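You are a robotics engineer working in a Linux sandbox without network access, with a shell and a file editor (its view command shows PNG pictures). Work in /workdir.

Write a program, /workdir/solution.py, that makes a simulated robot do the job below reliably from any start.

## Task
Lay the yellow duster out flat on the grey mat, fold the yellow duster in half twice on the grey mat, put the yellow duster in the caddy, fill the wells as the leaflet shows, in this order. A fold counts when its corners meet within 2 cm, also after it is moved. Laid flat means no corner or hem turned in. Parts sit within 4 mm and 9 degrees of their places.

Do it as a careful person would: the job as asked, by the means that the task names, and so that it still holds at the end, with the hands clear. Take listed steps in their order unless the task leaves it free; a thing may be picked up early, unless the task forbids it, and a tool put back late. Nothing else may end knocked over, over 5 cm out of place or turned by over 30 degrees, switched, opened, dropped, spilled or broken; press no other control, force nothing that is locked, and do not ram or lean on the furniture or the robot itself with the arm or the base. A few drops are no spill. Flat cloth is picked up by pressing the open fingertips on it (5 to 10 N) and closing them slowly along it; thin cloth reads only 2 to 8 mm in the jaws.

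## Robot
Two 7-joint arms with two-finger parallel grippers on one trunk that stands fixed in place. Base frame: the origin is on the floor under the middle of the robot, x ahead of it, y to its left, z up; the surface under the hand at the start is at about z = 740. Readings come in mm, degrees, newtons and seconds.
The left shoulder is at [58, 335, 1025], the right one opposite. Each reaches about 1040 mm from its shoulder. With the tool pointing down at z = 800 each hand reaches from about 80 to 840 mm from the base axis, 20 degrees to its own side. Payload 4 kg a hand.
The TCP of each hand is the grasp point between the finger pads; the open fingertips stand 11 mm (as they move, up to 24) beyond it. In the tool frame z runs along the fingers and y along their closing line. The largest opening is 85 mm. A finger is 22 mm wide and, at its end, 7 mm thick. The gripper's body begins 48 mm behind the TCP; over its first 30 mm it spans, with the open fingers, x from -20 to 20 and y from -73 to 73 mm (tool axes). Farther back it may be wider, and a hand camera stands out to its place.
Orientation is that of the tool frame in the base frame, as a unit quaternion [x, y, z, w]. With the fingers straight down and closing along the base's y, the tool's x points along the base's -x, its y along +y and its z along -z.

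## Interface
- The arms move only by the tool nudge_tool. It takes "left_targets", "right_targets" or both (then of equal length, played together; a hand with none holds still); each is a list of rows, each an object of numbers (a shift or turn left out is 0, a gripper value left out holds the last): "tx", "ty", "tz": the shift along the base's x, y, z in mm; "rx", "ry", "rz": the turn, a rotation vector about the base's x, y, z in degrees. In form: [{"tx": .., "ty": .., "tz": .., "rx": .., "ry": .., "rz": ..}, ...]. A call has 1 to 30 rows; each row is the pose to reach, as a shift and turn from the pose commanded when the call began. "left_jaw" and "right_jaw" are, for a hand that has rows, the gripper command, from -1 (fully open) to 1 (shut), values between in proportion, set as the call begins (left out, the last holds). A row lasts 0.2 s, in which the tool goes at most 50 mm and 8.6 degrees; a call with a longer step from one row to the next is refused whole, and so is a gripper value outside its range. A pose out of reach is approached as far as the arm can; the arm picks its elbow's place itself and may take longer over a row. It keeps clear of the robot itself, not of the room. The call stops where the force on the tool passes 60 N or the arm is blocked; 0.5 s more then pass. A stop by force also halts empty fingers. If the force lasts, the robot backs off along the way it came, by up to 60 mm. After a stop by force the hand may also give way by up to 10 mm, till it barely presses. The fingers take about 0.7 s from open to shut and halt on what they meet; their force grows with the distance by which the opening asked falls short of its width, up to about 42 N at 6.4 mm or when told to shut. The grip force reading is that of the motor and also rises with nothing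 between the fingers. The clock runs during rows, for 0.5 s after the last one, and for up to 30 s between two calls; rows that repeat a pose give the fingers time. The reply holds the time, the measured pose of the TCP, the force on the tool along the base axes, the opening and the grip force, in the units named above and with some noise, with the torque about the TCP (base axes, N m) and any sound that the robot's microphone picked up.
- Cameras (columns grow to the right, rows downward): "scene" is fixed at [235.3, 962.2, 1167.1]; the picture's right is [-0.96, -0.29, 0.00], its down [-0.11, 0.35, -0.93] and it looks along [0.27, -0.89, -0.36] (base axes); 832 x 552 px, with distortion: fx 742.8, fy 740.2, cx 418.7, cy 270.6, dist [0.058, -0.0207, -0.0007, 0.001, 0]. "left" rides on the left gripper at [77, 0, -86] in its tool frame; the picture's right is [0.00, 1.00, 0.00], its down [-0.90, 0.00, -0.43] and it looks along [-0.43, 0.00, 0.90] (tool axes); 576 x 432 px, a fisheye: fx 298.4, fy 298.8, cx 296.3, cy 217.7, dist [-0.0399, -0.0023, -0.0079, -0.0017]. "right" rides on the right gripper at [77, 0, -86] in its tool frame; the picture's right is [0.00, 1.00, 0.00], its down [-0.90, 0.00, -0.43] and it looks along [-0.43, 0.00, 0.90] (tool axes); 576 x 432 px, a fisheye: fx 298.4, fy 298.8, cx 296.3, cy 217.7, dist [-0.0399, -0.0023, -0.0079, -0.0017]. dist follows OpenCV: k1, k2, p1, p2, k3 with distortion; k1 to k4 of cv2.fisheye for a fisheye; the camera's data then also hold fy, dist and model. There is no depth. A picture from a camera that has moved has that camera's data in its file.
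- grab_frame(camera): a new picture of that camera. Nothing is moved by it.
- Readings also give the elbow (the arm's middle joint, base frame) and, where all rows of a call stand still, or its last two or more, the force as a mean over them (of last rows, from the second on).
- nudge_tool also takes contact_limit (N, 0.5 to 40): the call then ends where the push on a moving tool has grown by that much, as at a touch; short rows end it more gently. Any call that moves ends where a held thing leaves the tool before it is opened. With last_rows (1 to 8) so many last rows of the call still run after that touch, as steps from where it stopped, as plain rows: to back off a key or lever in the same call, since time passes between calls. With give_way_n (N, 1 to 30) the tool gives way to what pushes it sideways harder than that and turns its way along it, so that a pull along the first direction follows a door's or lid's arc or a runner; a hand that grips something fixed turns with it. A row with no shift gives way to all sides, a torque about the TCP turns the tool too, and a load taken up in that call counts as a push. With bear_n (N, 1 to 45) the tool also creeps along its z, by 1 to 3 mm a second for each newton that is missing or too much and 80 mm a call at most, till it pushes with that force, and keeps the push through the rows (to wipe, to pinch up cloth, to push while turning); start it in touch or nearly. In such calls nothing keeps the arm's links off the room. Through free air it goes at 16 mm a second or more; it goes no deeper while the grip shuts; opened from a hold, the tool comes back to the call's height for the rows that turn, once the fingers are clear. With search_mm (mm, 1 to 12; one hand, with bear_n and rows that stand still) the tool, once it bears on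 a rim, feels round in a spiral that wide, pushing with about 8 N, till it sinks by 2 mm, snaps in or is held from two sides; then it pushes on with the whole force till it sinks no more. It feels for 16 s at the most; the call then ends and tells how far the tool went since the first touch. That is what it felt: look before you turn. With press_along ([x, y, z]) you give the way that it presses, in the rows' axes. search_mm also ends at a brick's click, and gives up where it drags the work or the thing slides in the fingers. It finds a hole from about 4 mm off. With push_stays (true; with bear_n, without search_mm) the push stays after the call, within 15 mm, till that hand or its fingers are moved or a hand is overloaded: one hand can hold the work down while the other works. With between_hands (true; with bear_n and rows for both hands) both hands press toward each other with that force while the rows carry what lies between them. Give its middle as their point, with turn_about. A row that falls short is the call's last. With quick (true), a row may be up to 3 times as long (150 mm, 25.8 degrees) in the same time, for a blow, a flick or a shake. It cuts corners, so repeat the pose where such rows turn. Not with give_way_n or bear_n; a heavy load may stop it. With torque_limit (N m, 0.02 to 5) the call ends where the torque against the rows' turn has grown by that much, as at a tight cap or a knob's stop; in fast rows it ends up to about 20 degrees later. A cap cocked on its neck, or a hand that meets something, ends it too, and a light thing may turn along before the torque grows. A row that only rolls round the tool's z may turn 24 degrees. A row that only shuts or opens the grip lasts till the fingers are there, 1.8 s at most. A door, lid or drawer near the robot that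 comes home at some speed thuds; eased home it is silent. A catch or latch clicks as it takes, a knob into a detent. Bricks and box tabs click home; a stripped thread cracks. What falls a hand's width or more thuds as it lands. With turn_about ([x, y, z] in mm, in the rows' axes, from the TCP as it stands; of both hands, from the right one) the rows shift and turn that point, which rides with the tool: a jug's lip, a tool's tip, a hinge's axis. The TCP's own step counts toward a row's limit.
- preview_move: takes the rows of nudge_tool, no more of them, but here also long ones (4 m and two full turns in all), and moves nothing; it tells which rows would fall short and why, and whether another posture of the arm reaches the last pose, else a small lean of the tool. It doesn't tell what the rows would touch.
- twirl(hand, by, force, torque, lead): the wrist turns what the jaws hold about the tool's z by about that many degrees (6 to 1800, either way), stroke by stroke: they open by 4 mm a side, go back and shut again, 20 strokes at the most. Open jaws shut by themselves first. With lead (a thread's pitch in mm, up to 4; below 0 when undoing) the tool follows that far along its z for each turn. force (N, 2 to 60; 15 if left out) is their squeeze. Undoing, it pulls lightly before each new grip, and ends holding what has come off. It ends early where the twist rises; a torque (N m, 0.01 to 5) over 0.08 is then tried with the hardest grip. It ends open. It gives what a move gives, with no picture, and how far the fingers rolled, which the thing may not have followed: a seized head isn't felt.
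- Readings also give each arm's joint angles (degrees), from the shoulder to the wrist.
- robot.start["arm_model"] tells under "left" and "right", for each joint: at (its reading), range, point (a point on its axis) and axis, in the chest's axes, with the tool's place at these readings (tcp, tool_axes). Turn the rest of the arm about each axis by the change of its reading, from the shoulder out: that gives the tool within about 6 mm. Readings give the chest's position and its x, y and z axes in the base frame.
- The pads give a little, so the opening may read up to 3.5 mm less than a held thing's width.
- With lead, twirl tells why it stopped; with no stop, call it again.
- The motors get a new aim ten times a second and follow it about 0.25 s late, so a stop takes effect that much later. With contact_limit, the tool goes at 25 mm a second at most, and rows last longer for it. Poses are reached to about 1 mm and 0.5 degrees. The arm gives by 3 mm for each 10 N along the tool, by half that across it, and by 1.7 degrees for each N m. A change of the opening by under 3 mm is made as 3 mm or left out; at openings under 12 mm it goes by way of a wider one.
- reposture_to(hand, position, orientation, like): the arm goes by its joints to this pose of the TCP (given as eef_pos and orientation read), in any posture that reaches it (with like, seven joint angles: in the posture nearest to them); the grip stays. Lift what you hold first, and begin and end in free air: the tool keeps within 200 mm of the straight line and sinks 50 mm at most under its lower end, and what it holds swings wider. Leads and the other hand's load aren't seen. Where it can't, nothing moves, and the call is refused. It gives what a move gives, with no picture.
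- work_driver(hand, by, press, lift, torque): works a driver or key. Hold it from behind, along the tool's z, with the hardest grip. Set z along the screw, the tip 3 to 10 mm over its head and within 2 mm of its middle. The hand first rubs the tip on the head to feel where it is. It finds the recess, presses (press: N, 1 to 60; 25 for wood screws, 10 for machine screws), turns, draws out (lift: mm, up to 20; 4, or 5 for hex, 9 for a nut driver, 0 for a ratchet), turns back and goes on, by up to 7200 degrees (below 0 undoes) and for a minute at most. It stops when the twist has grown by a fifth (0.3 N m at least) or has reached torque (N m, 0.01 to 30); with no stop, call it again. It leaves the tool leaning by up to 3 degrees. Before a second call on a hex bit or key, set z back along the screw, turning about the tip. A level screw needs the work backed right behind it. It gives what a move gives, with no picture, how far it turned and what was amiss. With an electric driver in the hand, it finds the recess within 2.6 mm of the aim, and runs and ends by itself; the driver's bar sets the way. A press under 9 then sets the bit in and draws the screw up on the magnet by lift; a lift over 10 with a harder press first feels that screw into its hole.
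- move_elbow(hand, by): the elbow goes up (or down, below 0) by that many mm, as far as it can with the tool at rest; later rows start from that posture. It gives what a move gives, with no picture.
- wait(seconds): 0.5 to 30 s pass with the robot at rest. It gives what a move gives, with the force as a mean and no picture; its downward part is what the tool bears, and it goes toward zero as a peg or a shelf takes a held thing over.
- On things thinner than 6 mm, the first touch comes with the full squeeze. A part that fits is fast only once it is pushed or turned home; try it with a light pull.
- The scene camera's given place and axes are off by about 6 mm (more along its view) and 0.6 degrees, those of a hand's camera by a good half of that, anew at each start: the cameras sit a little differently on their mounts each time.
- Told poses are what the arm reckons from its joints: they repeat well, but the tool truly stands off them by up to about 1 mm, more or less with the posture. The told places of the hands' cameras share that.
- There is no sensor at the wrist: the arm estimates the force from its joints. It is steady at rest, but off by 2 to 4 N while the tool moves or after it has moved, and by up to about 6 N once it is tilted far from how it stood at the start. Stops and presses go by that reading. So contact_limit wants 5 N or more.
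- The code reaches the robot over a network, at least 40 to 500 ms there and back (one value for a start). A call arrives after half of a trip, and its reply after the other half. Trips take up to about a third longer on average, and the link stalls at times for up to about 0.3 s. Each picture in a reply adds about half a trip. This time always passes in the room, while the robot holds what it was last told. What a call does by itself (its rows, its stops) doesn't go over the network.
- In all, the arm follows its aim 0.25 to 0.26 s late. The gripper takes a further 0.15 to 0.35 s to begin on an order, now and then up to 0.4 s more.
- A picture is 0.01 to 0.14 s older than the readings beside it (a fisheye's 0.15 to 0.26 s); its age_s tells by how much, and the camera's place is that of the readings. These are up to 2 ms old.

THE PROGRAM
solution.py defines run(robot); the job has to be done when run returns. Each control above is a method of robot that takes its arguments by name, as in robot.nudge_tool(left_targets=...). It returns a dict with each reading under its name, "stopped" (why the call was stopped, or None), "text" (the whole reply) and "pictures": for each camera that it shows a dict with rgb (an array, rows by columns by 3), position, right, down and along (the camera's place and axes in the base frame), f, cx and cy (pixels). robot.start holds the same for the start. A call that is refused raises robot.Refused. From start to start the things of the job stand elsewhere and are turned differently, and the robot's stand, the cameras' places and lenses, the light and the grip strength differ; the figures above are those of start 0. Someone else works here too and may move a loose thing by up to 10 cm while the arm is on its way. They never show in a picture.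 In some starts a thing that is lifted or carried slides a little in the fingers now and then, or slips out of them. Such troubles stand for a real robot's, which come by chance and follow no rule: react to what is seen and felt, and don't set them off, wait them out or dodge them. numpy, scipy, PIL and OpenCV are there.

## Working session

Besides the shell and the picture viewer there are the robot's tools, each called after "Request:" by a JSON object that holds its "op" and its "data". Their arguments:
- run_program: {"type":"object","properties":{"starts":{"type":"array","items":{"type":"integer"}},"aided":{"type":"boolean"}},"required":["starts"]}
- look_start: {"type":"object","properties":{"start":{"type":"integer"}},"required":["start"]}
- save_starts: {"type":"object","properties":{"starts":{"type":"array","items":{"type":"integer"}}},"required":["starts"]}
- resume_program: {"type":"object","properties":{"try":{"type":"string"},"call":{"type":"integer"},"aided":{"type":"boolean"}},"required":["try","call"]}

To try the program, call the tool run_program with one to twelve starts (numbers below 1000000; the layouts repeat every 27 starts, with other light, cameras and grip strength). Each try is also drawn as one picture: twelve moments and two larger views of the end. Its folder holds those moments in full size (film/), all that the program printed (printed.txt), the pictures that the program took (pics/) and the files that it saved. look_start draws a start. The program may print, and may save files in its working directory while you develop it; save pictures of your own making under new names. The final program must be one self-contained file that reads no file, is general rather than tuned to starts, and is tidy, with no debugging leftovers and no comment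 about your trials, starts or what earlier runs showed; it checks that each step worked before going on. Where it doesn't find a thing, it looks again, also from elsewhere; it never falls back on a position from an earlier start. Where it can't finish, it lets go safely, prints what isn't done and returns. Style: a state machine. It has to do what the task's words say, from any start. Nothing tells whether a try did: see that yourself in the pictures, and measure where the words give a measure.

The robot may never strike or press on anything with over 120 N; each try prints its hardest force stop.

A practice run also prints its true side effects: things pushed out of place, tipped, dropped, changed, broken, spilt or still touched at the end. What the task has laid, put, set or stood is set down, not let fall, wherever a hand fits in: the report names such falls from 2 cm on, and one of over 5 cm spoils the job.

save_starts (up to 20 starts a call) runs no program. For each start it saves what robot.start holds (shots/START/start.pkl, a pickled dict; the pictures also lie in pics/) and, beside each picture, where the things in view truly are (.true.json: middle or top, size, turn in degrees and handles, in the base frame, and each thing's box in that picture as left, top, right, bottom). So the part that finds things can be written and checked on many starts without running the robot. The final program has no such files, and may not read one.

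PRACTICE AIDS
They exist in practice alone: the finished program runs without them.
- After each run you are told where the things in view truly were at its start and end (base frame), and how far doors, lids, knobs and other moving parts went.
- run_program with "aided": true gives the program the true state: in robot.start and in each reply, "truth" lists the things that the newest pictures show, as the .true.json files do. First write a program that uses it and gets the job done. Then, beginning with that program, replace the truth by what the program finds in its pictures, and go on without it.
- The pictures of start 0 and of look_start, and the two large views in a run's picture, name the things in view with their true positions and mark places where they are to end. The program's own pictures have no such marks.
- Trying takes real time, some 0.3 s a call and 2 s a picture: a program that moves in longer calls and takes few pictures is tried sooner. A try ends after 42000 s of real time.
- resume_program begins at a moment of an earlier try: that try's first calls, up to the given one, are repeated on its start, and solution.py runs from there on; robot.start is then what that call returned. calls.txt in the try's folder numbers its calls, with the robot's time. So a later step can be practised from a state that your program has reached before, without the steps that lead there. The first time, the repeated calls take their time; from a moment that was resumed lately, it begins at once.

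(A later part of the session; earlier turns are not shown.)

```bash
cd /workdir; cat src/h_cloth.py
```

```text
# ---------------------------------------------------------------- handling the duster

PINCH = 46.0
GATHER = 38.0
SEQ, Y_HEM, Y_SPINE, SKEW = 0, -2, -2, 0
GRIPS = {LEFT: np.array([23.0, -23, 0]), RIGHT: np.array([-20.0, -30, 0])}
PLEATS = {LEFT: -45, RIGHT: 0}
LEANS = {LEFT: (10, 50), RIGHT: (10, 44)}
CORNER_WAYS = np.array([toward(angle) for angle in (-45, 45, 135, 225)])
PRESS = {"bear_n": 7, "press_along": [0, 0, -1]}
SIGN = {LEFT: 1, RIGHT: -1}


def pad_at(point, tool, opening, outward):
    """The pose that has the outer pad's end over the point, the finger's lowest edge at its height."""
    across = tool[:, 1] * np.sign(tool[:, 1] @ outward)
    lift = max(0.0, -7 * across[2]) + 11 * abs(tool[2, 0])
    return point - tool[:, 2] * tip_length(opening) - across * opening / 2 + UP * lift, tool


def way_off_rim(site, point, wanted):
    """The tug at the point, nearest to the wanted one, that leaves the site all on the mat or all off it."""
    def beyond(points):
        over = np.abs(points[..., :2]) - MAT_HALF
        return np.where(over.max(-1) > 0, norm(np.maximum(over, 0)), over.max(-1))

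    for size, angle in itertools.product(range(0, 61, 6), range(0, 360, 30)):
        by, margin = wanted + size * toward(angle), 5 if size else 0
        track = beyond(point + np.linspace(0, 1, 20)[:, None] * by)
        climbs = ((track[1:] < 14) & (track[1:] < track[:-1] - 0.01) & (track[:-1] > 0)).any()
        if not climbs and (beyond(site + by).min() > 9 + margin or beyond(site + by).max() < -5 - margin):
            return by
    return wanted


class ClothHands(Rig):
    """The grips for cloth."""

    def press(self, hands):
        for _ in range(4):
            self.hold(hands, rows=3, **PRESS)
            if all(self.force(hand)[2] > PRESS["bear_n"] - 2.5 for hand in hands):
                return
        raise Setback("the fingertips found nothing to press on")

    def check_grip(self, hands, least=0.6):
        for hand in hands:
            if self.opening(hand) < least:
                raise Setback(f"the {hand} hand does not hold the duster")

    def touch(self, places, opening):
        """Bring the fingertips down on the places, which are points with tools, and press."""
        self.go({hand: [tips_on(point + UP * z, tool, opening) for z in (30, 2)] for hand, (point, tool) in places.items()})
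        self.press(places)

    def ease(self, hands):
        """Rise until the fingertips are just clear."""
        heights = {hand: self.pose(hand)[0][2] + 1.2 for hand in hands}
        for _ in range(6):
            pressing = [hand for hand in hands if self.pose(hand)[0][2] < heights[hand]]
            if pressing:
                self.nudge({hand: [{"tz": 3.0}] for hand in pressing})

    def tighten(self, hands):
        """Shut again those fingers that have halted short of their full squeeze."""
        weak = [hand for hand in hands if self.squeeze(hand) < 12]
        for opening in (5, 0) if weak else ():
            self.hold(weak, dict.fromkeys(weak, opening))

    def pinch(self, places, opening, steps=0):
        """Press the open fingertips on the cloth and close them slowly along it."""
        self.touch(places, opening)
        for gap in np.linspace(opening, 13, steps + 1)[1:]:
            self.hold(places, dict.fromkeys(places, gap), **PRESS)
        self.hold(places, dict.fromkeys(places, 0), rows=2, **PRESS)
        self.ease(places)
        self.tighten(places)

    def unpinch(self, hands, opening):
        """Open the fingers along the cloth, so that its pleat is spread out again."""
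        self.press(hands)
        self.hold(hands, dict.fromkeys(hands, opening), rows=2, **PRESS)
        self.rise(hands, 30)

    def wipe(self, shifts, jaws=None):
        """Slide the fingertips along the cloth, pressing on it."""
        count = int(max(norm(by) for by in shifts.values()) / 8) + 1
        shares = np.minimum(np.arange(1, count + 2) / count, 1)[:30]
        self.nudge({hand: [{"tx": by[0] * k, "ty": by[1] * k} for k in shares] for hand, by in shifts.items()}, jaws, **PRESS)

    def tug(self, tugs):
        """Drag the top layer with the shut fingertips. Each hand has a point and a shift."""
        places, other = {}, None
        for hand, (point, by) in sorted(tugs.items(), reverse=True):
            outward = unit(level(point - self.arms[hand].shoulder))
            tools = [attitude(180 - 70 * SIGN[hand], lean * outward) for lean in range(0, 46, 5)]
            tool = self.roomy(hand, tools, lambda tool: [tips_on(point + k * by + UP * 50, tool, 0) for k in (0, 1)], 8, other)
            places[hand], other = (point, tool), tips_on(point + by / 2 + UP * 25, tool, 0)
        self.fly({hand: tips_on(point + UP * 40, tool, 0) for hand, (point, tool) in places.items()}, dict.fromkeys(tugs, 0), TABLE_Z + 90)
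        self.touch(places, 0)
        self.wipe({hand: by for hand, (_, by) in tugs.items()})
        self.rise(tugs, 50)

    def rise(self, hands, height):
        self.nudge({hand: [{"tz": height * k} for k in (0.3, 1.0)] for hand in hands})

    def carry(self, paths, **options):
        """Move with the cloth in the hands, and check that it is still there."""
        stopped = self.move(paths, **{"swing": 5, **options})
        self.check_grip(paths)
        if stopped:
            raise Setback(f"a move with the duster was stopped: {stopped}")


class DusterSteps:
    """The states that bring the duster from the table into the caddy."""

    def park(self, *hands):
        self.rig.fly({hand: (self.mat.at(-80, SIGN[hand] * 290, 240), self.mat.tool(180 - SIGN[hand] * 50)) for hand in hands})

    def see_mat_top(self, x, y):
        """The duster on the mat, seen by the left hand from more places until its whole outline is known."""
        self.park(RIGHT)
        views = []
        for shift in ((0, 20), (0, -35), (0, 85), (-80, 0), (80, 0)):
            self.rig.fly({LEFT: self.rig.viewpoint(LEFT, self.mat.at(x + shift[0], y + shift[1]), 90, 380)}, {LEFT: 4})
            views.append(self.rig.look(LEFT))
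            patch = Patch(views, self.mat, (-300, 300), (-300, 300))
            if patch.is_edge.all():
                break
        return patch

    def find_duster(self):
        """Look for the duster beside the mat, from more places until its left corners are seen."""
        views, aim = [], self.mat.at(160, -310)
        for yaw, distance in ((290, 400), (200, 400), (120, 400), (200, 480)):
            views.append(self.rig.look_at(RIGHT, aim, yaw, distance))
            try:
                patch = Patch(views[::-1], self.mat, (-300, 600), (-620, 300), -3)
            except Setback:
                aim = self.mat.at(0, -150)
                continue
            aim = self.mat.world(patch.centre)
            if all(corner is not None for corner in patch.corners()[1:3]) and patch.is_edge.mean() > 0.85:
                self.duster = patch
                return self.clear_corners
        raise Setback("the duster's corners were not found")

    def left_edge(self):
        """The duster's left corners by the hand that takes them, and that edge's frame."""
        far, near = self.duster.corners()[1:3]
        return {LEFT: near, RIGHT: far}, Frame([0, 0, 0], heading(far - near))

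    def corner_pose(self, hand, point, turned, other=None):
        """The pose at a corner, the left edge being turned so far; the hand leans as little as its room allows."""
        way = toward(self.mat.yaw + turned + PLEATS[hand])
        poses = [tips_on(point, attitude(heading(way) + 180, lean * way), 0) for lean in range(*LEANS[hand], 2)]
        return self.rig.roomy(hand, poses, lambda pose: [pose], 8, other)

    def corner_paths(self, steps):
        """Both hands' poses for steps that give each hand's point and how far the left edge is turned."""
        right = [self.corner_pose(RIGHT, points[RIGHT], turned) for points, turned in steps]
        left = [self.corner_pose(LEFT, points[LEFT], turned, other) for (points, turned), other in zip(steps, right)]
        return {LEFT: left, RIGHT: right}

    def clear_corners(self):
        """Tug a corner aside if it is too far away, or if its pinch would lie across the mat's rim."""
        corners, edge = self.left_edge()

        def in_reach(pull):
            return all(self.rig.arms[hand].slack(self.corner_pose(hand, self.mat.world(
                corner + edge.world(GRIPS[hand]) - edge.ex * pull), edge.yaw)) > 4 for hand, corner in corners.items())

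        pull = 0 if in_reach(0) else next((pull + 25 for pull in range(10, 200, 10) if in_reach(pull)), 0)
        for hand, corner in corners.items():
            site = corner + edge.world([GRIPS[hand] + toward(PLEATS[hand] + 90) * across * (GATHER / 2 + 7) - [drawn, 0, 0]
                                        for across in (-1, 0, 1) for drawn in (0, 14 * (hand == RIGHT))])
            point = corner + edge.at(SIGN[hand] * 14, -14)
            by = way_off_rim(site, point, -edge.ex * pull * (hand == LEFT))
            if norm(by) > 0:
                self.rig.tug({RIGHT: (self.mat.world(point + UP * 3), by @ self.mat.axes)})
                return self.find_duster
        return self.lay_flat

    def pinch_corner(self, hand, corner, edge, tool):
        """Look at the corner again from close by, then pinch it."""
        rig, mat = self.rig, self.mat
        behind = mat.world(corner + edge.world(GRIPS[hand])) - tool @ [20, 0, 65]
        rig.fly({hand: tips_on(behind + UP * 15, tool, GATHER)}, {hand: GATHER}, TABLE_Z + 90)
        near = [(value - 70, value + 70) for value in corner[:2]]
        seen = Patch([rig.look(hand)], mat, *near, corner[2]).corner(edge.yaw + 90 + 45 * SIGN[hand])
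        if seen is None or norm(seen - corner) > 35:
            raise Setback("the duster's corner is not where it was")
        point = mat.world(seen + edge.world(GRIPS[hand]))
        rig.pinch({hand: (point + UP * 2, tool)}, GATHER)
        rig.check_grip([hand], 1.0)
        return point

    def lay_flat(self):
        """Pinch the two left corners, let the duster hang out beside the mat and draw it down onto it."""
        rig, mat = self.rig, self.mat
        corners, edge = self.left_edge()
        above = self.corner_paths([({hand: mat.world(corners[hand] + edge.world(GRIPS[hand])) + UP * 30 for hand in HANDS}, edge.yaw)])
        rig.fly({RIGHT: self.corner_pose(RIGHT, mat.world(corners[RIGHT] + [-30, -60, 100]), edge.yaw)}, height=TABLE_Z + 120)
        grips = {LEFT: self.pinch_corner(LEFT, corners[LEFT], edge, above[LEFT][0][1])}
        grips[RIGHT] = self.pinch_corner(RIGHT, corners[RIGHT] - edge.ex * GATHER / 3, edge, above[RIGHT][0][1])

        outward = {LEFT: toward(mat.yaw + 135), RIGHT: mat.ey}
        ends = {hand: mat.world(GRIPS[hand] + [-SIGN[hand] * DUSTER / 2, DUSTER / 2, 1]) - outward[hand] * GATHER / 2 for hand in HANDS}
        hung = {hand: ends[hand] - mat.ey * 280 + UP * (mat.local(ends[hand])[1] + 160) for hand in HANDS}

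        def short_of(points, *ways):
            return [({hand: points[hand] - mat.ey * back + UP * z for hand in HANDS}, 0) for back, z in ways]

        rig.carry(self.corner_paths([({hand: grips[hand] + (hung[hand] - grips[hand]) * [t, t, t ** 0.7] for hand in HANDS},
                                      edge.yaw * (1 - t)) for t in np.linspace(0, 1, 9)[1:]]), step=25)
        rig.carry(self.corner_paths(short_of(hung, (-20, -30)) + short_of(ends, (50, 60), (-25, 30))), step=20)
        rig.carry(self.corner_paths(short_of(ends, (-46, 8))), step=8)
        rig.hold(HANDS, dict.fromkeys(HANDS, GATHER))
        rig.rise(HANDS, 50)
        self.stretches = 0
        return self.check_flat

    def note(self, *a):
        pass

    def peek(self):
        pass

    def check_flat(self):
        """Go on to fold if the duster lies square and flat."""
        self.duster = patch = self.see_mat_top(-10, (30, 0, 15)[min(self.stretches, 2)])
        corners = patch.corners(0)
        if any(corner is None for corner in corners):
            raise Setback("a corner of the duster is hidden")
        sides = norm(np.roll(corners, -1, 0) - corners)
        self.note(sides.round(), patch.hollows(corners).round(), round(patch.area / DUSTER ** 2, 3))
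        if self.stretches > 1 and min(sides) > DUSTER - 10 and max(patch.hollows(corners)) < 15 and np.abs(corners).max() < MAT_HALF - 12:
            return self.fold_once
        return self.stretch

    def stretch(self):
        """Draw the two corners of a side to their places. The first pull, at the right side, unrolls the left hem."""
        corners = self.duster.corners(0)
        gaps = level(CORNER_WAYS * (DUSTER / np.sqrt(2) + 1) - corners)
        sides = [{LEFT: 3, RIGHT: 0}, {LEFT: 2, RIGHT: 1}, {LEFT: 2, RIGHT: 3}, {LEFT: 1, RIGHT: 0}]
        if self.stretches == 0:
            gaps[:, 1] -= 18
        pair = sides[self.stretches] if self.stretches < 2 else max(
            sides, key=lambda pair: sum(norm(gaps[k]) + gaps[k] @ CORNER_WAYS[k] for k in pair.values()))
        self.stretches += 1
        self.rig.tug({hand: (self.mat.world(corners[k] - CORNER_WAYS[k] * 18), gaps[k] @ self.mat.axes) for hand, k in pair.items()})
        return self.check_flat

    def crease_places(self, grips, tools):
        """For each hand its grip in the base frame, and its tool turned to the crease between the grips."""
        askew = turn(UP * wrap(4 * heading(grips[LEFT] - grips[RIGHT])) / 4)
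        return {hand: (self.mat.world(grips[hand]), askew @ tools[hand]) for hand in HANDS}

    def lift_crease(self, places):
        """Lift the pinched crease a little. A hand that has missed it pinches again, further in."""
        rig, inward = self.rig, unit(places[RIGHT][0] - places[LEFT][0])
        for further in (6, 12, 18):
            rig.rise(HANDS, 25)
            lost = [hand for hand in HANDS if rig.opening(hand) < 1.0]
            self.note("lost", lost, rig.opening(LEFT), rig.opening(RIGHT))
            if not lost:
                return
            rig.nudge({hand: [{"tz": 0.0 if hand in lost else -22.0}] * 2 for hand in HANDS}, dict.fromkeys(lost, PINCH))
            rig.pinch({hand: (places[hand][0] + further * SIGN[hand] * inward, places[hand][1]) for hand in lost}, PINCH, 7)
        rig.check_grip(HANDS, 1.0)

    def double(self, grips, tools, way, hems):
        """Let the halves hang from the pinched crease, and lay them down along the way.

        Grips and way are in the mat's frame; the hems come to lie that far along the way.
        """
        rig, mat = self.rig, self.mat
        across = np.abs(np.cross(way, UP))
        apart = np.sign((grips[LEFT] - grips[RIGHT]) @ across)
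        sides = {hand: grips[hand] @ across for hand in HANDS}

        def path(*steps):
            poses = {LEFT: [], RIGHT: []}
            for (along, z), hand in itertools.product(steps, (RIGHT, LEFT)):
                point = mat.world(way * (hems + along) + across * sides[hand] + UP * z)
                choices = [tips_on(point, turn(np.cross(UP, lean * way @ mat.axes)) @ tools[hand], 0) for lean in (12, 18, 6, 24, 0, 30, -6, -12)]
                poses[hand].append(rig.roomy(hand, choices, lambda pose: [pose], 4, poses[RIGHT][-1] if hand == LEFT else None))
            return poses

        hung = (-45, 150)
        rig.carry({hand: [raised(rig.pose(hand), 45)] + poses for hand, poses in path(hung).items()}, step=20)
        pulls = []
        while len(pulls) < 6 and (len(pulls) < 2 or pulls[-1] < pulls[0] + 1.5) and max(pulls, default=0) < 3.5:
            sides = {hand: sides[hand] + 1.5 * apart * SIGN[hand] for hand in HANDS}
            rig.carry(path(hung))
            pulls.append((rig.force(RIGHT) - rig.force(LEFT)) @ (across @ mat.axes) * apart / 2)
        self.peek()
        rig.carry(path((-25, 136), (-3, 116), (39, 76), (85, 28), (101, 10), (126, 9)), step=10)
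        self.peek()
        rig.move(path((134, 12)), dict.fromkeys(HANDS, 22), step=4)
        rig.move(path((162, 16), (166, 80)), step=10)

    def fold_once(self):
        """Fold by the middles of the side edges. The far half comes on top, the hems to the mat's middle."""
        rig, patch = self.rig, self.duster
        corners = patch.corners()
        grips = {LEFT: (corners[1] + corners[2]) / 2, RIGHT: (corners[0] + corners[3]) / 2}
        for hand, grip in grips.items():
            grip[1] = SIGN[hand] * (patch.extent(90 * SIGN[hand], grip[0] - 35, grip[0] + 35) - 14)
        tools = {LEFT: self.mat.tool(90), RIGHT: self.mat.tool(270)}
        places = self.crease_places(grips, tools)
        rig.fly({hand: tips_on(point + UP * 50, tool, PINCH) for hand, (point, tool) in places.items()}, dict.fromkeys(HANDS, PINCH))
        rig.pinch(places, PINCH, 7)
        self.peek()
        self.lift_crease(places)
        self.double(grips, tools, np.array([-1.0, 0, 0]), np.clip(self.mat.origin[0] - 580, 0, 24))
        self.smoothings = 0
        return self.check_strip

    def see_strip(self):
        """How far the hems lie, and their left and right ends."""
        self.duster = patch = self.see_mat_top(-75, 0)
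        hem = patch.extent(0, -100, 100)
        ends = patch.outline[patch.outline[:, 0] > hem - 45, 1]
        if abs(patch.span(0, -100, 100) - DUSTER / 2) > 25 or abs(np.ptp(ends) - DUSTER) > 35:
            raise Setback("the duster is not folded in half")
        return hem, np.percentile(ends, 97), np.percentile(ends, 3)

    def check_strip(self):
        """Draw out a wrinkle in the upper half. Then draw its hem back a little, so that the lower one can be pinched."""
        hem, left, right = self.see_strip()
        mat, patch = self.mat, self.duster
        longer = max(patch.extent(0, left - 36, left - 24) - patch.extent(0, left - 7, left - 3), 4)
        shear = left - right - DUSTER - longer / 2
        self.note("strip", round(left), round(right), "longer %.0f shear %.0f" % (longer, shear))
        wrinkled = shear > 9 and self.smoothings < 2
        shifts = [(7, shear + 5), (4, shear + 5)] if wrinkled else [(-7 - 1.15 * longer, 5), (-11, 5)]
        self.rig.tug({hand: (mat.at(hem - 65, y, 3), x * mat.ex + across * mat.ey)
                      for hand, y, (x, across) in zip(HANDS, (left - 35 - shear, right + 35), shifts)})
        self.smoothings += 1
        return self.check_strip if wrinkled else self.fold_twice

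    def fold_twice(self):
        """Fold by the middles of the spine and the hems. There the lower hem stands out, and is pinched."""
        hem, left, right = self.see_strip()
        rig, mat, patch, y = self.rig, self.mat, self.duster, (left + right) / 2
        grips = {LEFT: np.array([3 - patch.extent(180, y - 20, y + 20), y + Y_SPINE, 3]),
                 RIGHT: np.array([patch.extent(0, y - 20, y + 20) - 2, y + Y_HEM, 1])}
        self.note("grips", grips[LEFT].round(1), grips[RIGHT].round(1), round(left - right))
        tools = {LEFT: mat.tool(0), RIGHT: rig.roomy(RIGHT, [mat.tool(180, -lean) for lean in (16, 13, 10, 7)],
                                                     lambda tool: [tips_on(mat.world(grips[RIGHT]), tool, PINCH)], 8)}
        above = {hand: tips_on(mat.world(grips[hand]) + UP * 50, tools[hand], PINCH) for hand in HANDS}
        if SEQ == 1:
            places = self.crease_places(grips, tools)
            rig.fly(above, dict.fromkeys(HANDS, PINCH))
            rig.pinch({RIGHT: places[RIGHT]}, PINCH, 7)
            self.peek()
            rig.pinch({LEFT: places[LEFT]}, PINCH, 7)
        else:
            above[RIGHT] = rig.roomy(RIGHT, [(mat.world(grips[RIGHT]) - tool @ (220 * CLEAR_SIGHT + CAMERA_AT), tool)
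                                             for tool in (tools[RIGHT], mat.tool(180, -6), mat.tool(180))], lambda pose: [pose])
            rig.fly(above, dict.fromkeys(HANDS, PINCH))
            for tries_left in (2, 1, 0):
                rig.pinch({LEFT: (mat.world(grips[LEFT]), tools[LEFT])}, PINCH, 7)
                view = rig.look(RIGHT)
                corners = [Patch([view], mat, (hem - 90, hem + 50), sorted((y + 50 * sign, y + 200 * sign)), 2).corner(50 * sign) for sign in (1, -1)]
                if any(corner is None for corner in corners):
                    raise Setback("a corner of the duster is hidden")
                skew = np.subtract(*norm(level(corners - grips[LEFT]))) - SKEW
                self.note("skew %.1f" % skew, np.round(corners)[:, :2].ravel(), rig.opening(LEFT))
                if abs(skew) < 5.5 and rig.opening(LEFT) > 1 or not tries_left:
                    break
                rig.unpinch([LEFT], PINCH)
                grips[LEFT][1] += np.clip(0.35 * skew, -4, 4)
                self.peek()
            middle = np.mean(corners, axis=0)[1]
            grips[RIGHT] = np.array([Patch([view], mat, (hem - 60, hem + 50), (y - 60, y + 60)).extent(0, middle - 10, middle + 10) - 2, middle + Y_HEM, 1])
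            self.note("hem", grips[RIGHT].round(1))
            places = self.crease_places(grips, tools)
            rig.pinch({RIGHT: places[RIGHT]}, PINCH, 7)
        self.peek()
        self.lift_crease(places)
        self.double(grips, tools, np.array([0, 1.0, 0]), np.clip(-mat.origin[1] - 130, -120, -40))
        return self.check_packet

    def check_packet(self):
        """Go on if the duster is down to a quarter."""
        self.duster = patch = self.see_mat_top(-75, 30)
        self.note("packet", np.round(patch.size), round(patch.yaw), round(patch.area / DUSTER ** 2, 3))
        if max(patch.size) > DUSTER / 2 + 45:
            raise Setback("the duster is not folded twice")
        return self.stow

    def stow(self):
        """Take the duster by its fold, with one finger under it, and draw it into the caddy's bay."""
        rig, mat = self.rig, self.mat
        self.see_caddy()
        bay, (x, y, _) = Frame(self.caddy.at(BAY_X, 0, -CADDY_DEPTH), self.caddy.yaw), self.duster.centre
        rig.fly({LEFT: rig.viewpoint(LEFT, mat.at(x, y + 75), 180, 220)}, {LEFT: 50})
        fold = mat.at(x, Patch([rig.look(LEFT)], mat, (-300, 300), (-300, 300), 12).extent(90, x - 15, x + 15))

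        def reach(way, z, opening):
            return {LEFT: pad_at(fold - mat.ey * way + UP * z, mat.tool(180, 0, -45), opening, mat.ey)}

        def path(*steps):
            return {LEFT: [tips_at(bay.at(0, y, z), bay.tool(180, 0, -lean)) for y, z, lean in steps]}

        rig.fly(reach(-15, 50, 50))
        rig.go(reach(-15, 1, 50), step=12)
        rig.go(reach(4, 1, 50), step=4)
        for opening in (42, 34, 26, 18, 10, 0):
            rig.move(reach(4, 1 + (50 - opening) / 12, opening), {LEFT: opening}, step=2)
        rig.tighten([LEFT])
        self.peek()
        rig.carry({LEFT: tips_at(fold + UP * 45, mat.tool(180, 0, -45))}, step=10)
        self.peek()
        rig.carry(path((-120, 48, 45), (-20, 48, 35)), step=12)
        self.peek()
        rig.carry(path((50, 35, 20), (72, 14, 10)), step=10)
        self.peek()
        rig.move(path((72, 20, 10)), {LEFT: 20}, step=4)
        rig.move(path((78, 45, 10), (84, 120, 0)), step=12)
        return self.check_stowed

    def check_stowed(self):
        self.rig.look_at(LEFT, self.caddy.at(BAY_X, 0), 90, 300)
        return self.find_bottles
```

```bash
cd /workdir; cat src/a_geometry.py src/b_robot.py
```

```text
"""Lay out and fold the duster, put it in the caddy, then fill the caddy's wells.

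Units are mm, degrees and newtons, in the robot's base frame unless a Frame is named.
A pose is a pair: the place of the TCP and the tool's rotation matrix.
"""
import itertools
import time
from dataclasses import dataclass

import cv2
import numpy as np
from scipy.ndimage import gaussian_filter1d
from scipy.optimize import least_squares
from scipy.spatial.transform import Rotation

LEFT, RIGHT = HANDS = ("left", "right")
OTHER = {LEFT: RIGHT, RIGHT: LEFT}
UP = np.array([0.0, 0.0, 1.0])
FINGERS_DOWN = np.diag([-1.0, 1.0, -1.0])
TABLE_Z = 740.0


class Setback(Exception):
    """A step did not have the result it should have."""


# ---------------------------------------------------------------- geometry

def norm(v):
    return np.linalg.norm(v, axis=-1)


def unit(v):
    v = np.asarray(v, float)
    return v / np.maximum(norm(v), 1e-9)[..., None]


def level(v):
    return np.asarray(v, float) * [1, 1, 0]


def wrap(angle, low=-180.0):
    return (angle - low) % 360 + low


def heading(v):
    return np.degrees(np.arctan2(v[1], v[0]))


def toward(angle):
    return np.array([np.cos(np.radians(angle)), np.sin(np.radians(angle)), 0.0])


def turn(rotvec):
    """Rotation matrix of a rotation vector in degrees."""
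    return cv2.Rodrigues(np.radians(np.asarray(rotvec, float)))[0]


def rotvec(matrix):
    return Rotation.from_matrix(matrix).as_rotvec(degrees=True)


def attitude(yaw, lean=(0.0, 0.0, 0.0)):
    """Tool rotation: yaw about the vertical, then the fingers lean along a level vector of degrees."""
    return turn(np.cross(lean, UP)) @ turn(UP * yaw) @ FINGERS_DOWN


def yaw_and_lean(tool):
    lean = unit(level(tool[:, 2])) * np.degrees(np.arccos(np.clip(-tool[2, 2], -1, 1)))
    return heading(-(turn(np.cross(UP, lean)) @ tool)[:, 0]), lean


def raised(pose, by):
    return pose[0] + UP * by, pose[1]


def at_least(pose, z):
    return raised(pose, max(z - pose[0][2], 0))


class Frame:
    """A level frame on the table."""

    def __init__(self, origin, yaw):
        self.origin, self.yaw = np.array(origin, float), float(yaw)
        self.ex, self.ey = toward(yaw), toward(yaw + 90)
        self.axes = np.array([self.ex, self.ey, UP])

    def at(self, x, y, z=0.0):
        return self.origin + x * self.ex + y * self.ey + z * UP

    def world(self, points):
        return self.origin + np.asarray(points, float) @ self.axes

    def local(self, points):
        return (np.asarray(points, float) - self.origin) @ self.axes.T

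    def tool(self, yaw, lean_x=0.0, lean_y=0.0):
        return attitude(self.yaw + yaw, lean_x * self.ex + lean_y * self.ey)
# ---------------------------------------------------------------- gripper and cameras

CAMERA_AT = np.array([77.0, 0.0, -86.0])
CAMERA_AXES = turn([0, -25.5, 0]) @ turn([0, 0, 90])
CLEAR_SIGHT = np.array([-0.26, 0.0, 0.966])
TABLE_TINT = np.array([-0.41, -0.05])


def tip_length(opening):
    """How far the fingertips stand beyond the TCP."""
    return np.interp(opening, [0, 25, 35, 45, 60, 85], [24.2, 24, 23.1, 22, 18.8, 11])


def tips_on(point, tool, opening):
    """The pose that has the fingertips' lowest edge at the point."""
    return point - tool[:, 2] * tip_length(opening) + tool[:, 0] * np.clip(8 * tool[2, 0], -1, 1) * 11, tool


def tips_at(point, tool, opening=0.0):
    """The pose that has the middle between the fingertips at the point."""
    return point - tool[:, 2] * tip_length(opening), tool


def finger_boxes(opening):
    """The fingers, their links and the palm as boxes in the tool frame: lowest and highest corner."""
    pad, tip = opening / 2, tip_length(opening)
    side = np.array([[[-11, pad, tip - 9], [11, pad + 7, tip]],
                     [[-11, pad, tip - 37], [11, pad + 14, tip - 9]],
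                     [[-20, min(pad, 22), -48], [20, pad + 13, tip - 36]],
                     [[-14, pad, -48], [14, min(pad + 36, 73), tip - 36]],
                     [[-14, pad, -48], [14, min(pad + 54, 73), tip - 54]]])
    return np.concatenate([side, side * [1, -1, 1], [[[-20, -73, -92], [20, 73, -48]]]])


class Camera:
    """What has been learnt about a hand's camera: its mount error and its colour cast."""

    def __init__(self):
        self.mount, self.gains = np.zeros(6), np.ones(3, np.float32)

    def balance(self, views):
        """Set the gains so that the table, the greenest wide thing in view, gets its proper tint."""
        tints = np.concatenate([view.tint[view.clear & (view.rgb[..., 1] > 60)][::7] for view in views])
        green = np.array([np.percentile(tints[:, 0], 6), TABLE_TINT[1]])
        for radius in (0.2, 0.12, 0.08, 0.08):
            green = np.median(tints[norm(tints - green) < radius], axis=0)
        self.gains[::2] *= np.exp(TABLE_TINT - green)
        for view in views:
            view.develop()


class View:
    """A picture of a hand's camera, with the pose and the opening of that hand."""

    def __init__(self, picture, camera, pose, opening):
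        self.raw, self.camera, self.opening = picture["rgb"], camera, opening
        self.focal = np.array([picture["f"], picture["fy"]])
        self.centre = np.array([picture["cx"], picture["cy"]])
        self.dist = np.array(picture["dist"], float)
        u, _, vt = np.linalg.svd(np.array([picture[k] for k in ("right", "down", "along")]).T + pose[1] @ CAMERA_AXES / 2)
        self.told_place, self.told_axes = (picture["position"] + pose[0] + pose[1] @ CAMERA_AT) / 2, u @ vt
        tool = self.told_axes @ CAMERA_AXES.T
        self.pose = self.told_place - tool @ CAMERA_AT, tool
        self.develop()

    def develop(self):
        """Balanced colours, their tint (logs of red and blue over green) and the pixels clear of the hand."""
        self.rgb = (np.float32(self.raw) + 8) * self.camera.gains - 8
        logs = np.log(cv2.GaussianBlur(self.rgb, (0, 0), 0.8) + 8)
        self.tint = logs[..., ::2] - logs[..., 1:2]
        hidden = np.full(self.rgb.shape[:2], 1, np.uint8)
        cv2.circle(hidden, tuple(int(v) for v in self.centre), int(self.focal[0] * 0.97), 0, -1)
        for box in finger_boxes(self.opening):
            corners = self.pose[0] + np.array(list(itertools.product(*box.T))) @ self.pose[1].T
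            cv2.fillConvexPoly(hidden, cv2.convexHull(np.int32(self.project(corners))), 1)
        hidden[:2] = hidden[-2:] = 1
        self.clear = cv2.dilate(hidden, np.ones((7, 7), np.uint8)) == 0

    def placed(self, mount=None):
        mount = self.camera.mount if mount is None else mount
        return self.told_place + self.told_axes @ mount[:3], self.told_axes @ turn(mount[3:])

    def bent(self, angle):
        k, a2 = self.dist, angle * angle
        return angle * (1 + a2 * (k[0] + a2 * (k[1] + a2 * (k[2] + a2 * k[3]))))

    def project(self, points):
        place, axes = self.placed()
        q = (np.asarray(points, float) - place) @ axes
        radius = np.hypot(q[..., 0], q[..., 1]) + 1e-9
        angle = np.arctan2(radius, q[..., 2])
        spread = np.where(angle < 1.25, self.bent(angle), angle) / radius
        return q[..., :2] * spread[..., None] * self.focal + self.centre

    def rays(self, pixels, mount=None):
        q = (np.asarray(pixels, float) - self.centre) / self.focal
        radius = norm(q) + 1e-9
        angle = radius.copy()
        for _ in range(6):
            angle += radius - self.bent(angle)
        place, axes = self.placed(mount)
        rays = np.concatenate([q * (np.sin(angle) / radius)[..., None], np.cos(angle)[..., None]], -1)
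        return place, rays @ axes.T

    def ground(self, pixels, z, mount=None):
        """Where the pixels' rays meet the level z."""
        place, rays = self.rays(pixels, mount)
        return place + rays * ((z - place[2]) / np.minimum(rays[..., 2], -1e-3))[..., None]

    def sample(self, points, *images):
        """For each image its values at the pixels of the points; zero outside the picture."""
        pixels = np.float32(self.project(points))
        grid = pixels.reshape(len(pixels), -1, 2)
        return [cv2.remap(np.float32(image), grid, None, cv2.INTER_LINEAR).reshape(pixels.shape[:-1] + image.shape[2:])
                for image in images]


# ---------------------------------------------------------------- arms

TRAVEL_Z, VAULT_Z = TABLE_Z + 140, TABLE_Z + 230


class Arm:
    """Closed-form joint angles of an arm, to judge reach and to choose a posture."""

    def __init__(self, start, hand):
        model = start["arm_model"][hand]
        points, axes = np.array(model["point"], float), unit(model["axis"])
        tcp, self.tool = np.array(model["tcp"], float), np.array(model["tool_axes"], float).T
        for i in range(6, -1, -1):
            back = turn(-axes[i] * model["at"][i])
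            points[i:], tcp = (points[i:] - points[i]) @ back.T + points[i], back @ (tcp - points[i]) + points[i]
            axes[i:], self.tool = axes[i:] @ back.T, back @ self.tool
        self.signs, self.ranges = np.sign(axes.sum(1)), np.array(model["range"], float)
        self.shoulder = points[1] + start["chest position"]
        self.upper, self.fore, self.hand = np.diff([*points[1::2, 2], tcp[2]])

    def reach(self, pose):
        """From the shoulder to the wrist."""
        return pose[0] - self.hand * pose[1][:, 2] - self.shoulder

    def limbs(self, pose):
        """The upper arm, the forearm and the hand as vectors, with the elbow up."""
        reach = self.reach(pose)
        way, span = unit(reach), np.clip(norm(reach), 150, self.upper + self.fore - 0.1)
        along = (self.upper ** 2 + span ** 2 - self.fore ** 2) / (2 * span)
        upper = way * along + unit(UP - way * way[2]) * np.sqrt(self.upper ** 2 - along ** 2)
        return np.array([upper, way * span - upper, pose[1][:, 2] * self.hand])

    def spine(self, pose):
        """Points along the arm's middle, down to the gripper."""
        return self.shoulder + np.cumsum(np.repeat(self.limbs(pose) / 12, 12, axis=0), axis=0)[:-6]

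    def joints(self, pose):
        angles, frame = [], np.eye(3)
        for limb in self.limbs(pose):
            x, y, z = frame.T @ unit(limb)
            swing, bend = np.degrees([np.arctan2(y, x), np.arccos(np.clip(z, -1, 1))])
            if len(angles) == 4 and abs(swing) > 90:
                swing, bend = wrap(swing + 180), -bend
            frame = frame @ turn(UP * swing) @ turn([0, bend, 0])
            angles += [swing, bend]
        return np.array(angles + [heading((frame.T @ pose[1] @ self.tool.T)[:, 0])]) * self.signs

    def slack(self, pose):
        """Degrees left to the nearest limit; a stretched arm counts as one."""
        joints = self.joints(pose)
        return min(np.min(joints - self.ranges[:, 0]), np.min(self.ranges[:, 1] - joints), joints[3] - 20)

    def round_shoulder(self, path):
        """The path, bent outward where the wrist would come too near to the shoulder."""
        reaches = level([self.reach(pose) for pose in path])
        outward = np.maximum(min(*norm(reaches[[0, -1]]), 300) - norm(reaches), 0)
        return [(place + by, tool) for (place, tool), by in zip(path, unit(reaches) * outward[:, None])]

    def wound_yaw(self, pose, joints=None):
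        """The pose's yaw, counted on through whole turns as the wrist has to make them."""
        cut = heading(self.reach(pose))
        if joints is not None:
            angles = np.array(joints) * self.signs
            cut -= angles[6] + angles[4] * np.cos(np.radians(angles[5]))
        return wrap(yaw_and_lean(pose[1])[0], cut)


class Rig:
    """The robot, with its latest readings and moves given as poses."""

    def __init__(self, robot):
        self.robot, self.reading = robot, robot.start
        self.arms = {hand: Arm(robot.start, hand) for hand in HANDS}
        self.cameras = {hand: Camera() for hand in HANDS}

    def call(self, control, **arguments):
        try:
            self.reading = getattr(self.robot, control)(**arguments)
        except self.robot.Refused as refusal:
            raise Setback(f"{control} was refused: {refusal}") from None
        return self.reading["stopped"]

    def pose(self, hand):
        return (np.array(self.reading[hand + "_eef_pos"], float),
                Rotation.from_quat(self.reading[hand + "_orientation"]).as_matrix())

    def opening(self, hand):
        return self.reading[hand + "_width"]

    def squeeze(self, hand):
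        return self.reading[hand + "_grip_force"]

    def force(self, hand):
        return np.array(self.reading[hand + "_wrist_force"], float)

    def view(self, hand, picture):
        return View(picture, self.cameras[hand], self.pose(hand), self.opening(hand))

    def look(self, hand):
        time.sleep(0.4)
        return self.view(hand, self.robot.grab_frame(camera=hand)["pictures"][hand])

    def rows(self, hand, path):
        place, tool = self.pose(hand)
        rows, last = [], np.zeros(3)
        for point, rotation in path:
            spin = rotvec(rotation @ tool.T)
            last = spin - 360 * unit(spin) if norm(spin) > 90 and spin @ last < 0 else spin
            rows.append(dict(zip(("tx", "ty", "tz", "rx", "ry", "rz"), map(float, [*(point - place), *last]))))
        return rows

    def nudge(self, rows, jaws=None, **options):
        options.update({hand + "_targets": rows[hand] for hand in rows})
        options.update({hand + "_jaw": float(np.clip(1 - opening / 42.5, -1, 1)) for hand, opening in (jaws or {}).items()})
        return self.call("nudge_tool", **options)

    def hold(self, hands, jaws=None, rows=1, **options):
        return self.nudge({hand: [{"tz": 0.0}] * rows for hand in hands}, jaws, **options)

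    def paths(self, goals, step, swing, unwind):
        """Poses in small steps through each hand's goals, all hands reaching theirs together."""
        def state(hand, pose, last_yaw):
            yaw, lean = yaw_and_lean(pose[1])
            return np.r_[pose[0], lean, self.arms[hand].wound_yaw(pose) if unwind else wrap(yaw, last_yaw - 180)]

        def poses(hand, way, count):
            straight = [(s[:3], attitude(s[6], s[3:6])) for s in now[hand] + np.outer(np.arange(count + 1) / count, way)]
            return self.arms[hand].round_shoulder(straight) if unwind else straight

        def rows_needed(hand, way):
            path = poses(hand, way, 8)
            return 8 * max(max(norm(b[0] - a[0]) / step, norm(rotvec(b[1] @ a[1].T)) / swing) for a, b in zip(path, path[1:]))

        goals = {hand: goal if isinstance(goal, list) else [goal] for hand, goal in goals.items()}
        now, paths = {}, {hand: [] for hand in goals}
        for hand in goals:
            now[hand] = state(hand, self.pose(hand), 0)
            now[hand][6] = self.arms[hand].wound_yaw(self.pose(hand), self.reading[hand + "_joint angles"])
        for leg in zip(*goals.values()):
            ways = {hand: state(hand, pose, now[hand][6]) - now[hand] for hand, pose in zip(goals, leg)}
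            count = int(max(rows_needed(hand, way) for hand, way in ways.items())) + 1
            for hand, way in ways.items():
                paths[hand] += poses(hand, way, count)[1:]
                now[hand] = now[hand] + way
        return paths

    def miss(self, hand, pose):
        place, tool = self.pose(hand)
        return max(norm(place - pose[0]), 2 * norm(rotvec(tool @ pose[1].T)))

    def move(self, goals, jaws=None, step=40.0, swing=7.5, unwind=False, **options):
        """Move through the goals. Returns why the robot stopped, if it did."""
        paths = self.paths(goals, step, swing, unwind)
        for first in range(0, len(next(iter(paths.values()))), 30):
            parts = {hand: path[first:first + 30] for hand, path in paths.items()}
            stopped = self.nudge({hand: self.rows(hand, part) for hand, part in parts.items()}, jaws, **options)
            if stopped:
                return stopped
            jaws = None
            if "bear_n" not in options and any(self.miss(hand, part[-1]) > 4 for hand, part in parts.items()):
                rest = self.paths({hand: part[-1] for hand, part in parts.items()}, step, swing, False)
                stopped = self.nudge({hand: self.rows(hand, path[:30]) for hand, path in rest.items()}, **options)
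                if stopped or any(self.miss(hand, part[-1]) > 8 for hand, part in parts.items()):
                    return stopped or "out of reach"
        return None

    def shift(self, shifts, **options):
        return self.move({hand: (self.pose(hand)[0] + by, self.pose(hand)[1]) for hand, by in shifts.items()}, **options)

    def repose(self, hand, pose):
        """Go to the pose by the joints, into the posture with the elbow up."""
        return self.call("reposture_to", hand=hand, position=pose[0].tolist(), like=self.arms[hand].joints(pose).tolist(),
                         orientation=Rotation.from_matrix(pose[1]).as_quat().tolist())

    def go(self, goals, **options):
        stopped = self.move(goals, **options)
        if stopped:
            raise Setback(f"a move was stopped: {stopped}")

    def fly(self, goals, jaws=None, height=TRAVEL_Z):
        """Go to the goals through free air: up, across and down."""
        legs = {hand: [at_least(self.pose(hand), height), at_least(goal, height), goal] for hand, goal in goals.items()}
        if self.move(legs, jaws, step=45, swing=8, unwind=True):
            for hand, goal in goals.items():
                if self.miss(hand, goal) > 8:
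                    self.vault(hand, goal)
            self.go(goals, jaws=jaws)

    def vault(self, hand, goal):
        """Go over the goal by the joints, high above everything."""
        self.move({hand: at_least(self.pose(hand), VAULT_Z)})
        self.repose(hand, self.roomy(hand, [at_least(goal, VAULT_Z - less) for less in (0, 30, 60)], lambda pose: [pose]))

    def room(self, hand, pose, other=None):
        """The arm's slack at the pose. Nearness to the other arm, if its pose is given, counts as a limit."""
        slack = self.arms[hand].slack(pose)
        if other is None:
            return slack
        gap = norm(self.arms[hand].spine(pose)[:, None] - self.arms[OTHER[hand]].spine(other)).min()
        return min(slack, (gap - 100) / 3)

    def roomy(self, hand, choices, poses_of, slack=4.0, other=None):
        """The first choice whose poses leave the arm that much room, else the one that leaves most."""
        def least(choice):
            return min(self.room(hand, pose, other) for pose in poses_of(choice))

        for choice in choices:
            if least(choice) >= slack:
                return choice
        return max(choices, key=least)

    def viewpoint(self, hand, target, yaw, distance, lean=(0.0, 0.0, 0.0)):
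        """A pose in easy reach from which the camera has the target clear of the fingers."""
        outward = unit(level(target - self.arms[hand].shoulder))
        tools = [attitude(yaw + twist, lean + extra * outward) for extra, twist in
                 sorted(itertools.product(range(-20, 50, 5), range(-45, 46, 15)), key=lambda o: 3 * abs(o[0]) + abs(o[1]))]
        poses = [(target - tool @ (distance * CLEAR_SIGHT + CAMERA_AT), tool) for tool in tools]
        return self.roomy(hand, poses, lambda pose: [pose], 15)

    def look_at(self, hand, target, yaw, distance, lean=(0.0, 0.0, 0.0)):
        self.fly({hand: self.viewpoint(hand, target, yaw, distance, lean)})
        return self.look(hand)
```

```bash
cd /workdir; cat src/d_duster.py src/y_job.py; cat dev/log.py dev/var.py dev/starts.py tr2.sh dev/_f2.py build.py
```

```text
# ---------------------------------------------------------------- seeing the duster

DUSTER = 302.0


class Patch:
    """The largest yellow patch on a level of a frame, seen from above. Its points are in that frame."""

    def __init__(self, views, frame, xs, ys, z=1.0):
        xs, ys = np.arange(*xs, 1.0), np.arange(*ys, 1.0)
        cells = grid(frame, xs, ys, z)
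        yellow, known = np.zeros((2, len(xs), len(ys)), bool)
        for view in views:
            tint, raw, clear = view.sample(cells, view.tint, view.raw, view.clear)
            glaring = (raw[..., :2].min(-1) > 245) & (raw[..., 2] < 225)
            yellow |= (is_yellow(tint) | glaring) & (clear > 0.99) & ~known
            known |= clear > 0.99
        known[[0, -1]] = known[:, [0, -1]] = False
        solid = cv2.morphologyEx(np.uint8(yellow), cv2.MORPH_OPEN, np.ones((3, 3), np.uint8))
        contours = cv2.findContours(solid, cv2.RETR_EXTERNAL, cv2.CHAIN_APPROX_NONE)[0]
        contour = max(contours, key=cv2.contourArea, default=None)
        if contour is None or cv2.contourArea(contour) < 1500:
            raise Setback("the duster is not in view")
        j, i = contour[:, 0].T
        self.frame, self.area = frame, cv2.contourArea(contour)
        self.outline = np.c_[xs[i], ys[j], np.full(len(i), z)]
        self.is_edge = cv2.erode(np.uint8(known), np.ones((5, 5), np.uint8))[i, j] > 0
        self.edge = self.outline[self.is_edge]
        centre, size, angle = cv2.minAreaRect(np.float32(self.outline[:, :2]))
        self.centre, self.yaw = np.array([*centre, z]), wrap(2 * 2 * angle) / 4
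        self.size = np.ptp(self.outline @ toward(self.yaw)), np.ptp(self.outline @ toward(self.yaw + 90))

    def corner(self, angle):
        """The corner that points toward the angle, or None where it is hidden."""
        way = toward(angle)
        tip = (self.outline @ way).argmax()
        if not self.is_edge[norm(self.outline - self.outline[tip]) < 6].all():
            return None
        return self.outline[tip] + 1.5 * way

    def corners(self, yaw=None):
        """Far right, far left, near left and near right."""
        yaw = self.yaw if yaw is None else yaw
        return [self.corner(yaw + angle) for angle in (-45, 45, 135, 225)]

    def extent(self, angle, low, high):
        """How far the edge lies toward the angle, in the band from low to high across it."""
        along, across = self.outline @ toward(angle), self.outline @ np.abs(toward(angle + 90))
        ends = []
        for middle in np.arange(low, high + 1, 2.0):
            band = np.flatnonzero(np.abs(across - middle) < 1)
            if len(band) and self.is_edge[band[along[band].argmax()]]:
                ends.append(along[band].max() + 0.5)
        if len(ends) < 3:
            raise Setback("an edge of the duster is hidden")
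        return float(np.median(ends))

    def span(self, angle, low, high):
        return self.extent(angle, low, high) + self.extent(angle + 180, low, high)

    def hollows(self, corners):
        """For the side after each corner, how far the outline falls back behind the line to the next corner."""
        depths = []
        for first, second in zip(corners, np.roll(corners, -1, 0)):
            x, y, _ = Frame(first, heading(second - first)).local(self.edge).T
            beside = (x > 20) & (x < norm(second - first) - 20) & (y < np.minimum(x, norm(second - first) - x))
            depths.append(np.percentile(y[beside], 95) if beside.any() else 0.0)
        return np.array(depths)
# ---------------------------------------------------------------- the state machine

class Job(DusterSteps, BottleSteps):
    """Each state is a method that returns the next one."""

    def __init__(self, robot):
        self.rig = ClothHands(robot)
        self.first_views = {hand: self.rig.view(hand, robot.start["pictures"][hand]) for hand in HANDS}
        self.mat = self.duster = None
        self.stretches = self.smoothings = 0
        self.caddy = self.leaflet = self.held = self.grasp = self.goal = self.roll = None
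        self.bottles, self.filled, self.failed = {}, [], []

    def survey(self):
        """Find the mat, and calibrate both hands' cameras on it."""
        rig, views = self.rig, list(self.first_views.values())
        for view in views:
            view.camera.balance([view])
        self.mat = guess_mat(views)
        if self.mat is None:
            raise Setback("the mat was not found")
        rig.repose(LEFT, rig.viewpoint(LEFT, self.mat.at(0, 330), 130, 330))
        rig.repose(RIGHT, rig.viewpoint(RIGHT, self.mat.origin, 150, 380))
        views += [rig.look(RIGHT), rig.look_at(RIGHT, self.mat.at(0, -30), 310, 350)]
        self.park(RIGHT)
        views += [rig.look_at(LEFT, self.mat.origin, yaw, distance) for yaw, distance in ((230, 380), (60, 340))]
        for camera in rig.cameras.values():
            camera.balance([view for view in views if view.camera is camera])
        self.mat = fit_mat(views, self.mat, list(rig.cameras.values()))
        self.park(LEFT)
        return self.find_duster

    def run(self):
        state = self.survey
        for _ in range(60):
            if not state:
                return
            try:
                state = state()
            except Setback as setback:
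                print(f"{state.__name__}: {setback}")
                if not self.bottles or len(self.failed) > 5:
                    return
                state = self.recover


def run(robot):
    Job(robot).run()
# dev logging
import pickle, functools, os
LOG=open('log.txt','w'); TRUTH={}; VIEWS=[]
def log(*a): print(*a,file=LOG,flush=True)
def note(r):
    for t in r.get('truth') or []: TRUTH[t['name']+('_top' if 'top' in t else '')]=t
class Spy:
    def __init__(s,robot): s.r=robot; s.start=robot.start; s.Refused=robot.Refused; s.n=0; note(robot.start)
    def __getattr__(s,name):
        def f(**k):
            r=getattr(s.r,name)(**k); s.n+=1; note(r)
            if name=='grab_frame': log(s.n,'look',k['camera'],rel())
            elif name!='preview_move':
                hs=[h for h in HANDS if h+'_targets' in k or k.get('hand')==h]
                log(s.n,name[:5],'t%.0f'%r['time'],*['%s p%s F%s w%.1f g%.0f q%s'%(h[0],np.round(r[h+'_eef_pos']).astype(int).tolist(),np.round(r[h+'_wrist_force']).astype(int).tolist(),r[h+'_width'],r[h+'_grip_force'],np.round(r[h+'_joint angles']).astype(int).tolist()) for h in hs],r['stopped'] or '',r.get('sound') or '')
            return r
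        return f
BOT={}
def rel():
    if JOB and JOB.caddy:
        out=[]
        for k,t in TRUTH.items():
            if ('paint' in k or 'glue' in k or k=='caddy') and 'shirt' not in k:
                now=[*t['centre'],t['tilt'],t['yaw'] if k=='caddy' else 0]
                if k not in BOT or np.abs(np.subtract(now,BOT[k])).max()>1: BOT[k]=now; out.append('%s%s'%(k[:3],[int(x) for x in now]))
        if JOB.bottles or JOB.filled: return ' '.join(out)
    if 'yellow duster' not in TRUTH or 'grey mat' not in TRUTH: return ''
    t=TRUTH['grey mat']; m=JOB.mat if JOB and JOB.mat else Frame([*t['centre'][:2],744],wrap(t['yaw']+90)); d=TRUTH['yellow duster']
    return '%s top %d open %.2f'%(np.round(m.local(d['own_corners'])).astype(int).tolist(),d['top_z']-744,d['lies_open'])
JOB=None
log(os.getcwd()); np.set_printoptions(suppress=True,linewidth=200)
Job.note=lambda self,*a: log('#>',*a)
Job.peek=lambda self: [self.rig.view(h,self.rig.robot.grab_frame(camera=h)['pictures'][h]) for h in (HANDS if self.smoothings else HANDS[:1])]
def traced(f):
    @functools.wraps(f)
    def g(self,*a,**k):
        log('##',f.__name__,self.rig.robot.n,rel())
        pickle.dump(dict(state=f.__name__,cameras={h:(c.mount,c.gains) for h,c in self.rig.cameras.items()},mat=self.mat and (self.mat.origin,self.mat.yaw)),open('state.pkl','wb'))
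        try: return f(self,*a,**k)
        except Setback as e: log('!!',f.__name__,e); raise
    return g
for name in 'survey find_duster clear_corners lay_flat check_flat stretch fold_once check_strip fold_twice check_packet stow check_stowed find_bottles fetch set_aside insert check_wells finish recover'.split():
    if hasattr(Job,name): setattr(Job,name,traced(getattr(Job,name)))
_view=Rig.view
def view(self,hand,picture):
    p=dict(picture); p['rgb']=cv2.imencode('.png',p['rgb'])[1]
    pickle.dump(dict(hand=hand,picture=p,pose=self.pose(hand),opening=self.opening(hand),truth=dict(TRUTH),mount=self.cameras[hand].mount,gains=self.cameras[hand].gains),open('view%03d%s.pkl'%(self.robot.n,hand[0]),'wb'))
    return _view(self,hand,picture)
Rig.view=view
def run(robot):
    global JOB
    JOB=Job(Spy(robot)); JOB.run(); log('## end',JOB.rig.robot.n,rel())
SEQ=K%2; Y_HEM=-2; Y_SPINE=(-2,-5)[K//2%2] if SEQ else -2
log('## var',SEQ,Y_HEM,Y_SPINE)
Job.find_bottles=lambda self: None
STARTS=list(range(351,363))
START=int(os.getcwd().split('start')[-1]) if 'start' in os.getcwd() else 0
K={s:k for k,s in enumerate(STARTS)}.get(START,0)
#!/bin/bash
# tr2.sh RUN FROM : corner trace, with the widest gap between corners
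python - "$@" <<'P'
import sys,glob,re,numpy as np
run,frm=sys.argv[1:3]; to=sys.argv[3] if len(sys.argv)>3 else 'XXX'
for d in sorted(glob.glob(f'runs/{run}_start*'),key=lambda d:int(d.split('start')[1])):
    L=open(d+'/log.txt').read().split('\n'); print('==',d.split('start')[1],*[l[7:] for l in L if l.startswith('## var')]); on=False; last=None; w=''
    for l in L:
        on=on or l.startswith('## '+frm)
        if on and l.startswith('## '+to): break
        if not on: continue
        ws=re.findall(r' w(\d+\.\d) g',l)
        if ws: w='/'.join(ws)
        if l.startswith(('#>','!!')): print('  ',l[:110])
        m=re.search(r'(\[\[.*\]\]) top (\d+)',l)
        if m:
            c=np.array(eval(m[1])); 
            if l.startswith('##') and not l.startswith('## end'): print('  ',l.split()[1],l.split()[2])
            if last is None or abs(c-last).max()>2:
                D=np.linalg.norm(c[:,None]-c,axis=2); mean=c.mean(0)
                if D.max()>200: print('    %s-%s  gaps %d %d'%((c[0]-c[3])[:2].tolist(),(c[1]-c[2])[:2].tolist(),D[0,3],D[1,2]),'w'+w)
                else: print('    at',mean.round().astype(int).tolist(),*[','.join(map(str,r)) for r in (c-mean).round().astype(int)],'| max %d top %s w%s'%(D.max(),m[2],w))
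                last=c
P
import glob,re,sys,numpy as np
from sv import *
def arr(l): 
    m=re.search(r'(\[\[.*\]\]) top',l); return np.array(eval(m[1]),float) if m else None
for d in sorted(sum([glob.glob(f'runs/{r}_*') for r in sys.argv[1:]],[])):
    L=open(d+'/log.txt').read()
    if '## fold_twice' not in L or '## check_packet' not in L: continue
    mat=loadmat(d); var=re.search('## var (.*)',L); 
    seg=L[L.index('## fold_twice'):].split('\n')
    before=arr(seg[0]); g=re.search(r'#> grips \[(.*?)\] \[(.*?)\]',L); gl,gr=[np.array(x.split(),float) for x in g.groups()]
    k=next(i for i,l in enumerate(seg) if 'look left' in l); p=arr(seg[k])
    j=next(i for i,l in enumerate(seg) if l.startswith('## check_packet')); fin=next(arr(l) for l in seg[j:] if 'look left' in l)
    q=p[:,:2]-[0,gl[1]]
    f=fin-fin.mean(0)
    print(d[5:8],d[-3:],var and var[1],'y0 %.0f'%gl[1],'mid %.0f'%before[:,1].mean(),'move',(p-before)[:,:2].astype(int).ravel().tolist(),'| pred x T %d B %d  y T %d B %d'%(q[1,0]-q[0,0],q[2,0]-q[3,0],-q[1,1]-q[0,1],-q[2,1]-q[3,1]),'| got x T %d B %d  y T %d B %d'%(f[1,0]-f[0,0],f[2,0]-f[3,0],f[1,1]-f[0,1],f[2,1]-f[3,1]))
"""python build.py [devfile ...]  -> solution.py (src/[a-y]_*.py, then dev files)"""
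import glob,sys
parts=[open(f).read().strip('\n') for f in sorted(glob.glob('/workdir/src/[a-y]_*.py'))]
open('/workdir/lib.py','w').write('\n\n\n'.join(parts)+'\n')
parts+=[open(f).read().strip('\n') for f in sys.argv[1:]]
open('/workdir/solution.py','w').write('\n\n\n'.join(parts)+'\n')
```

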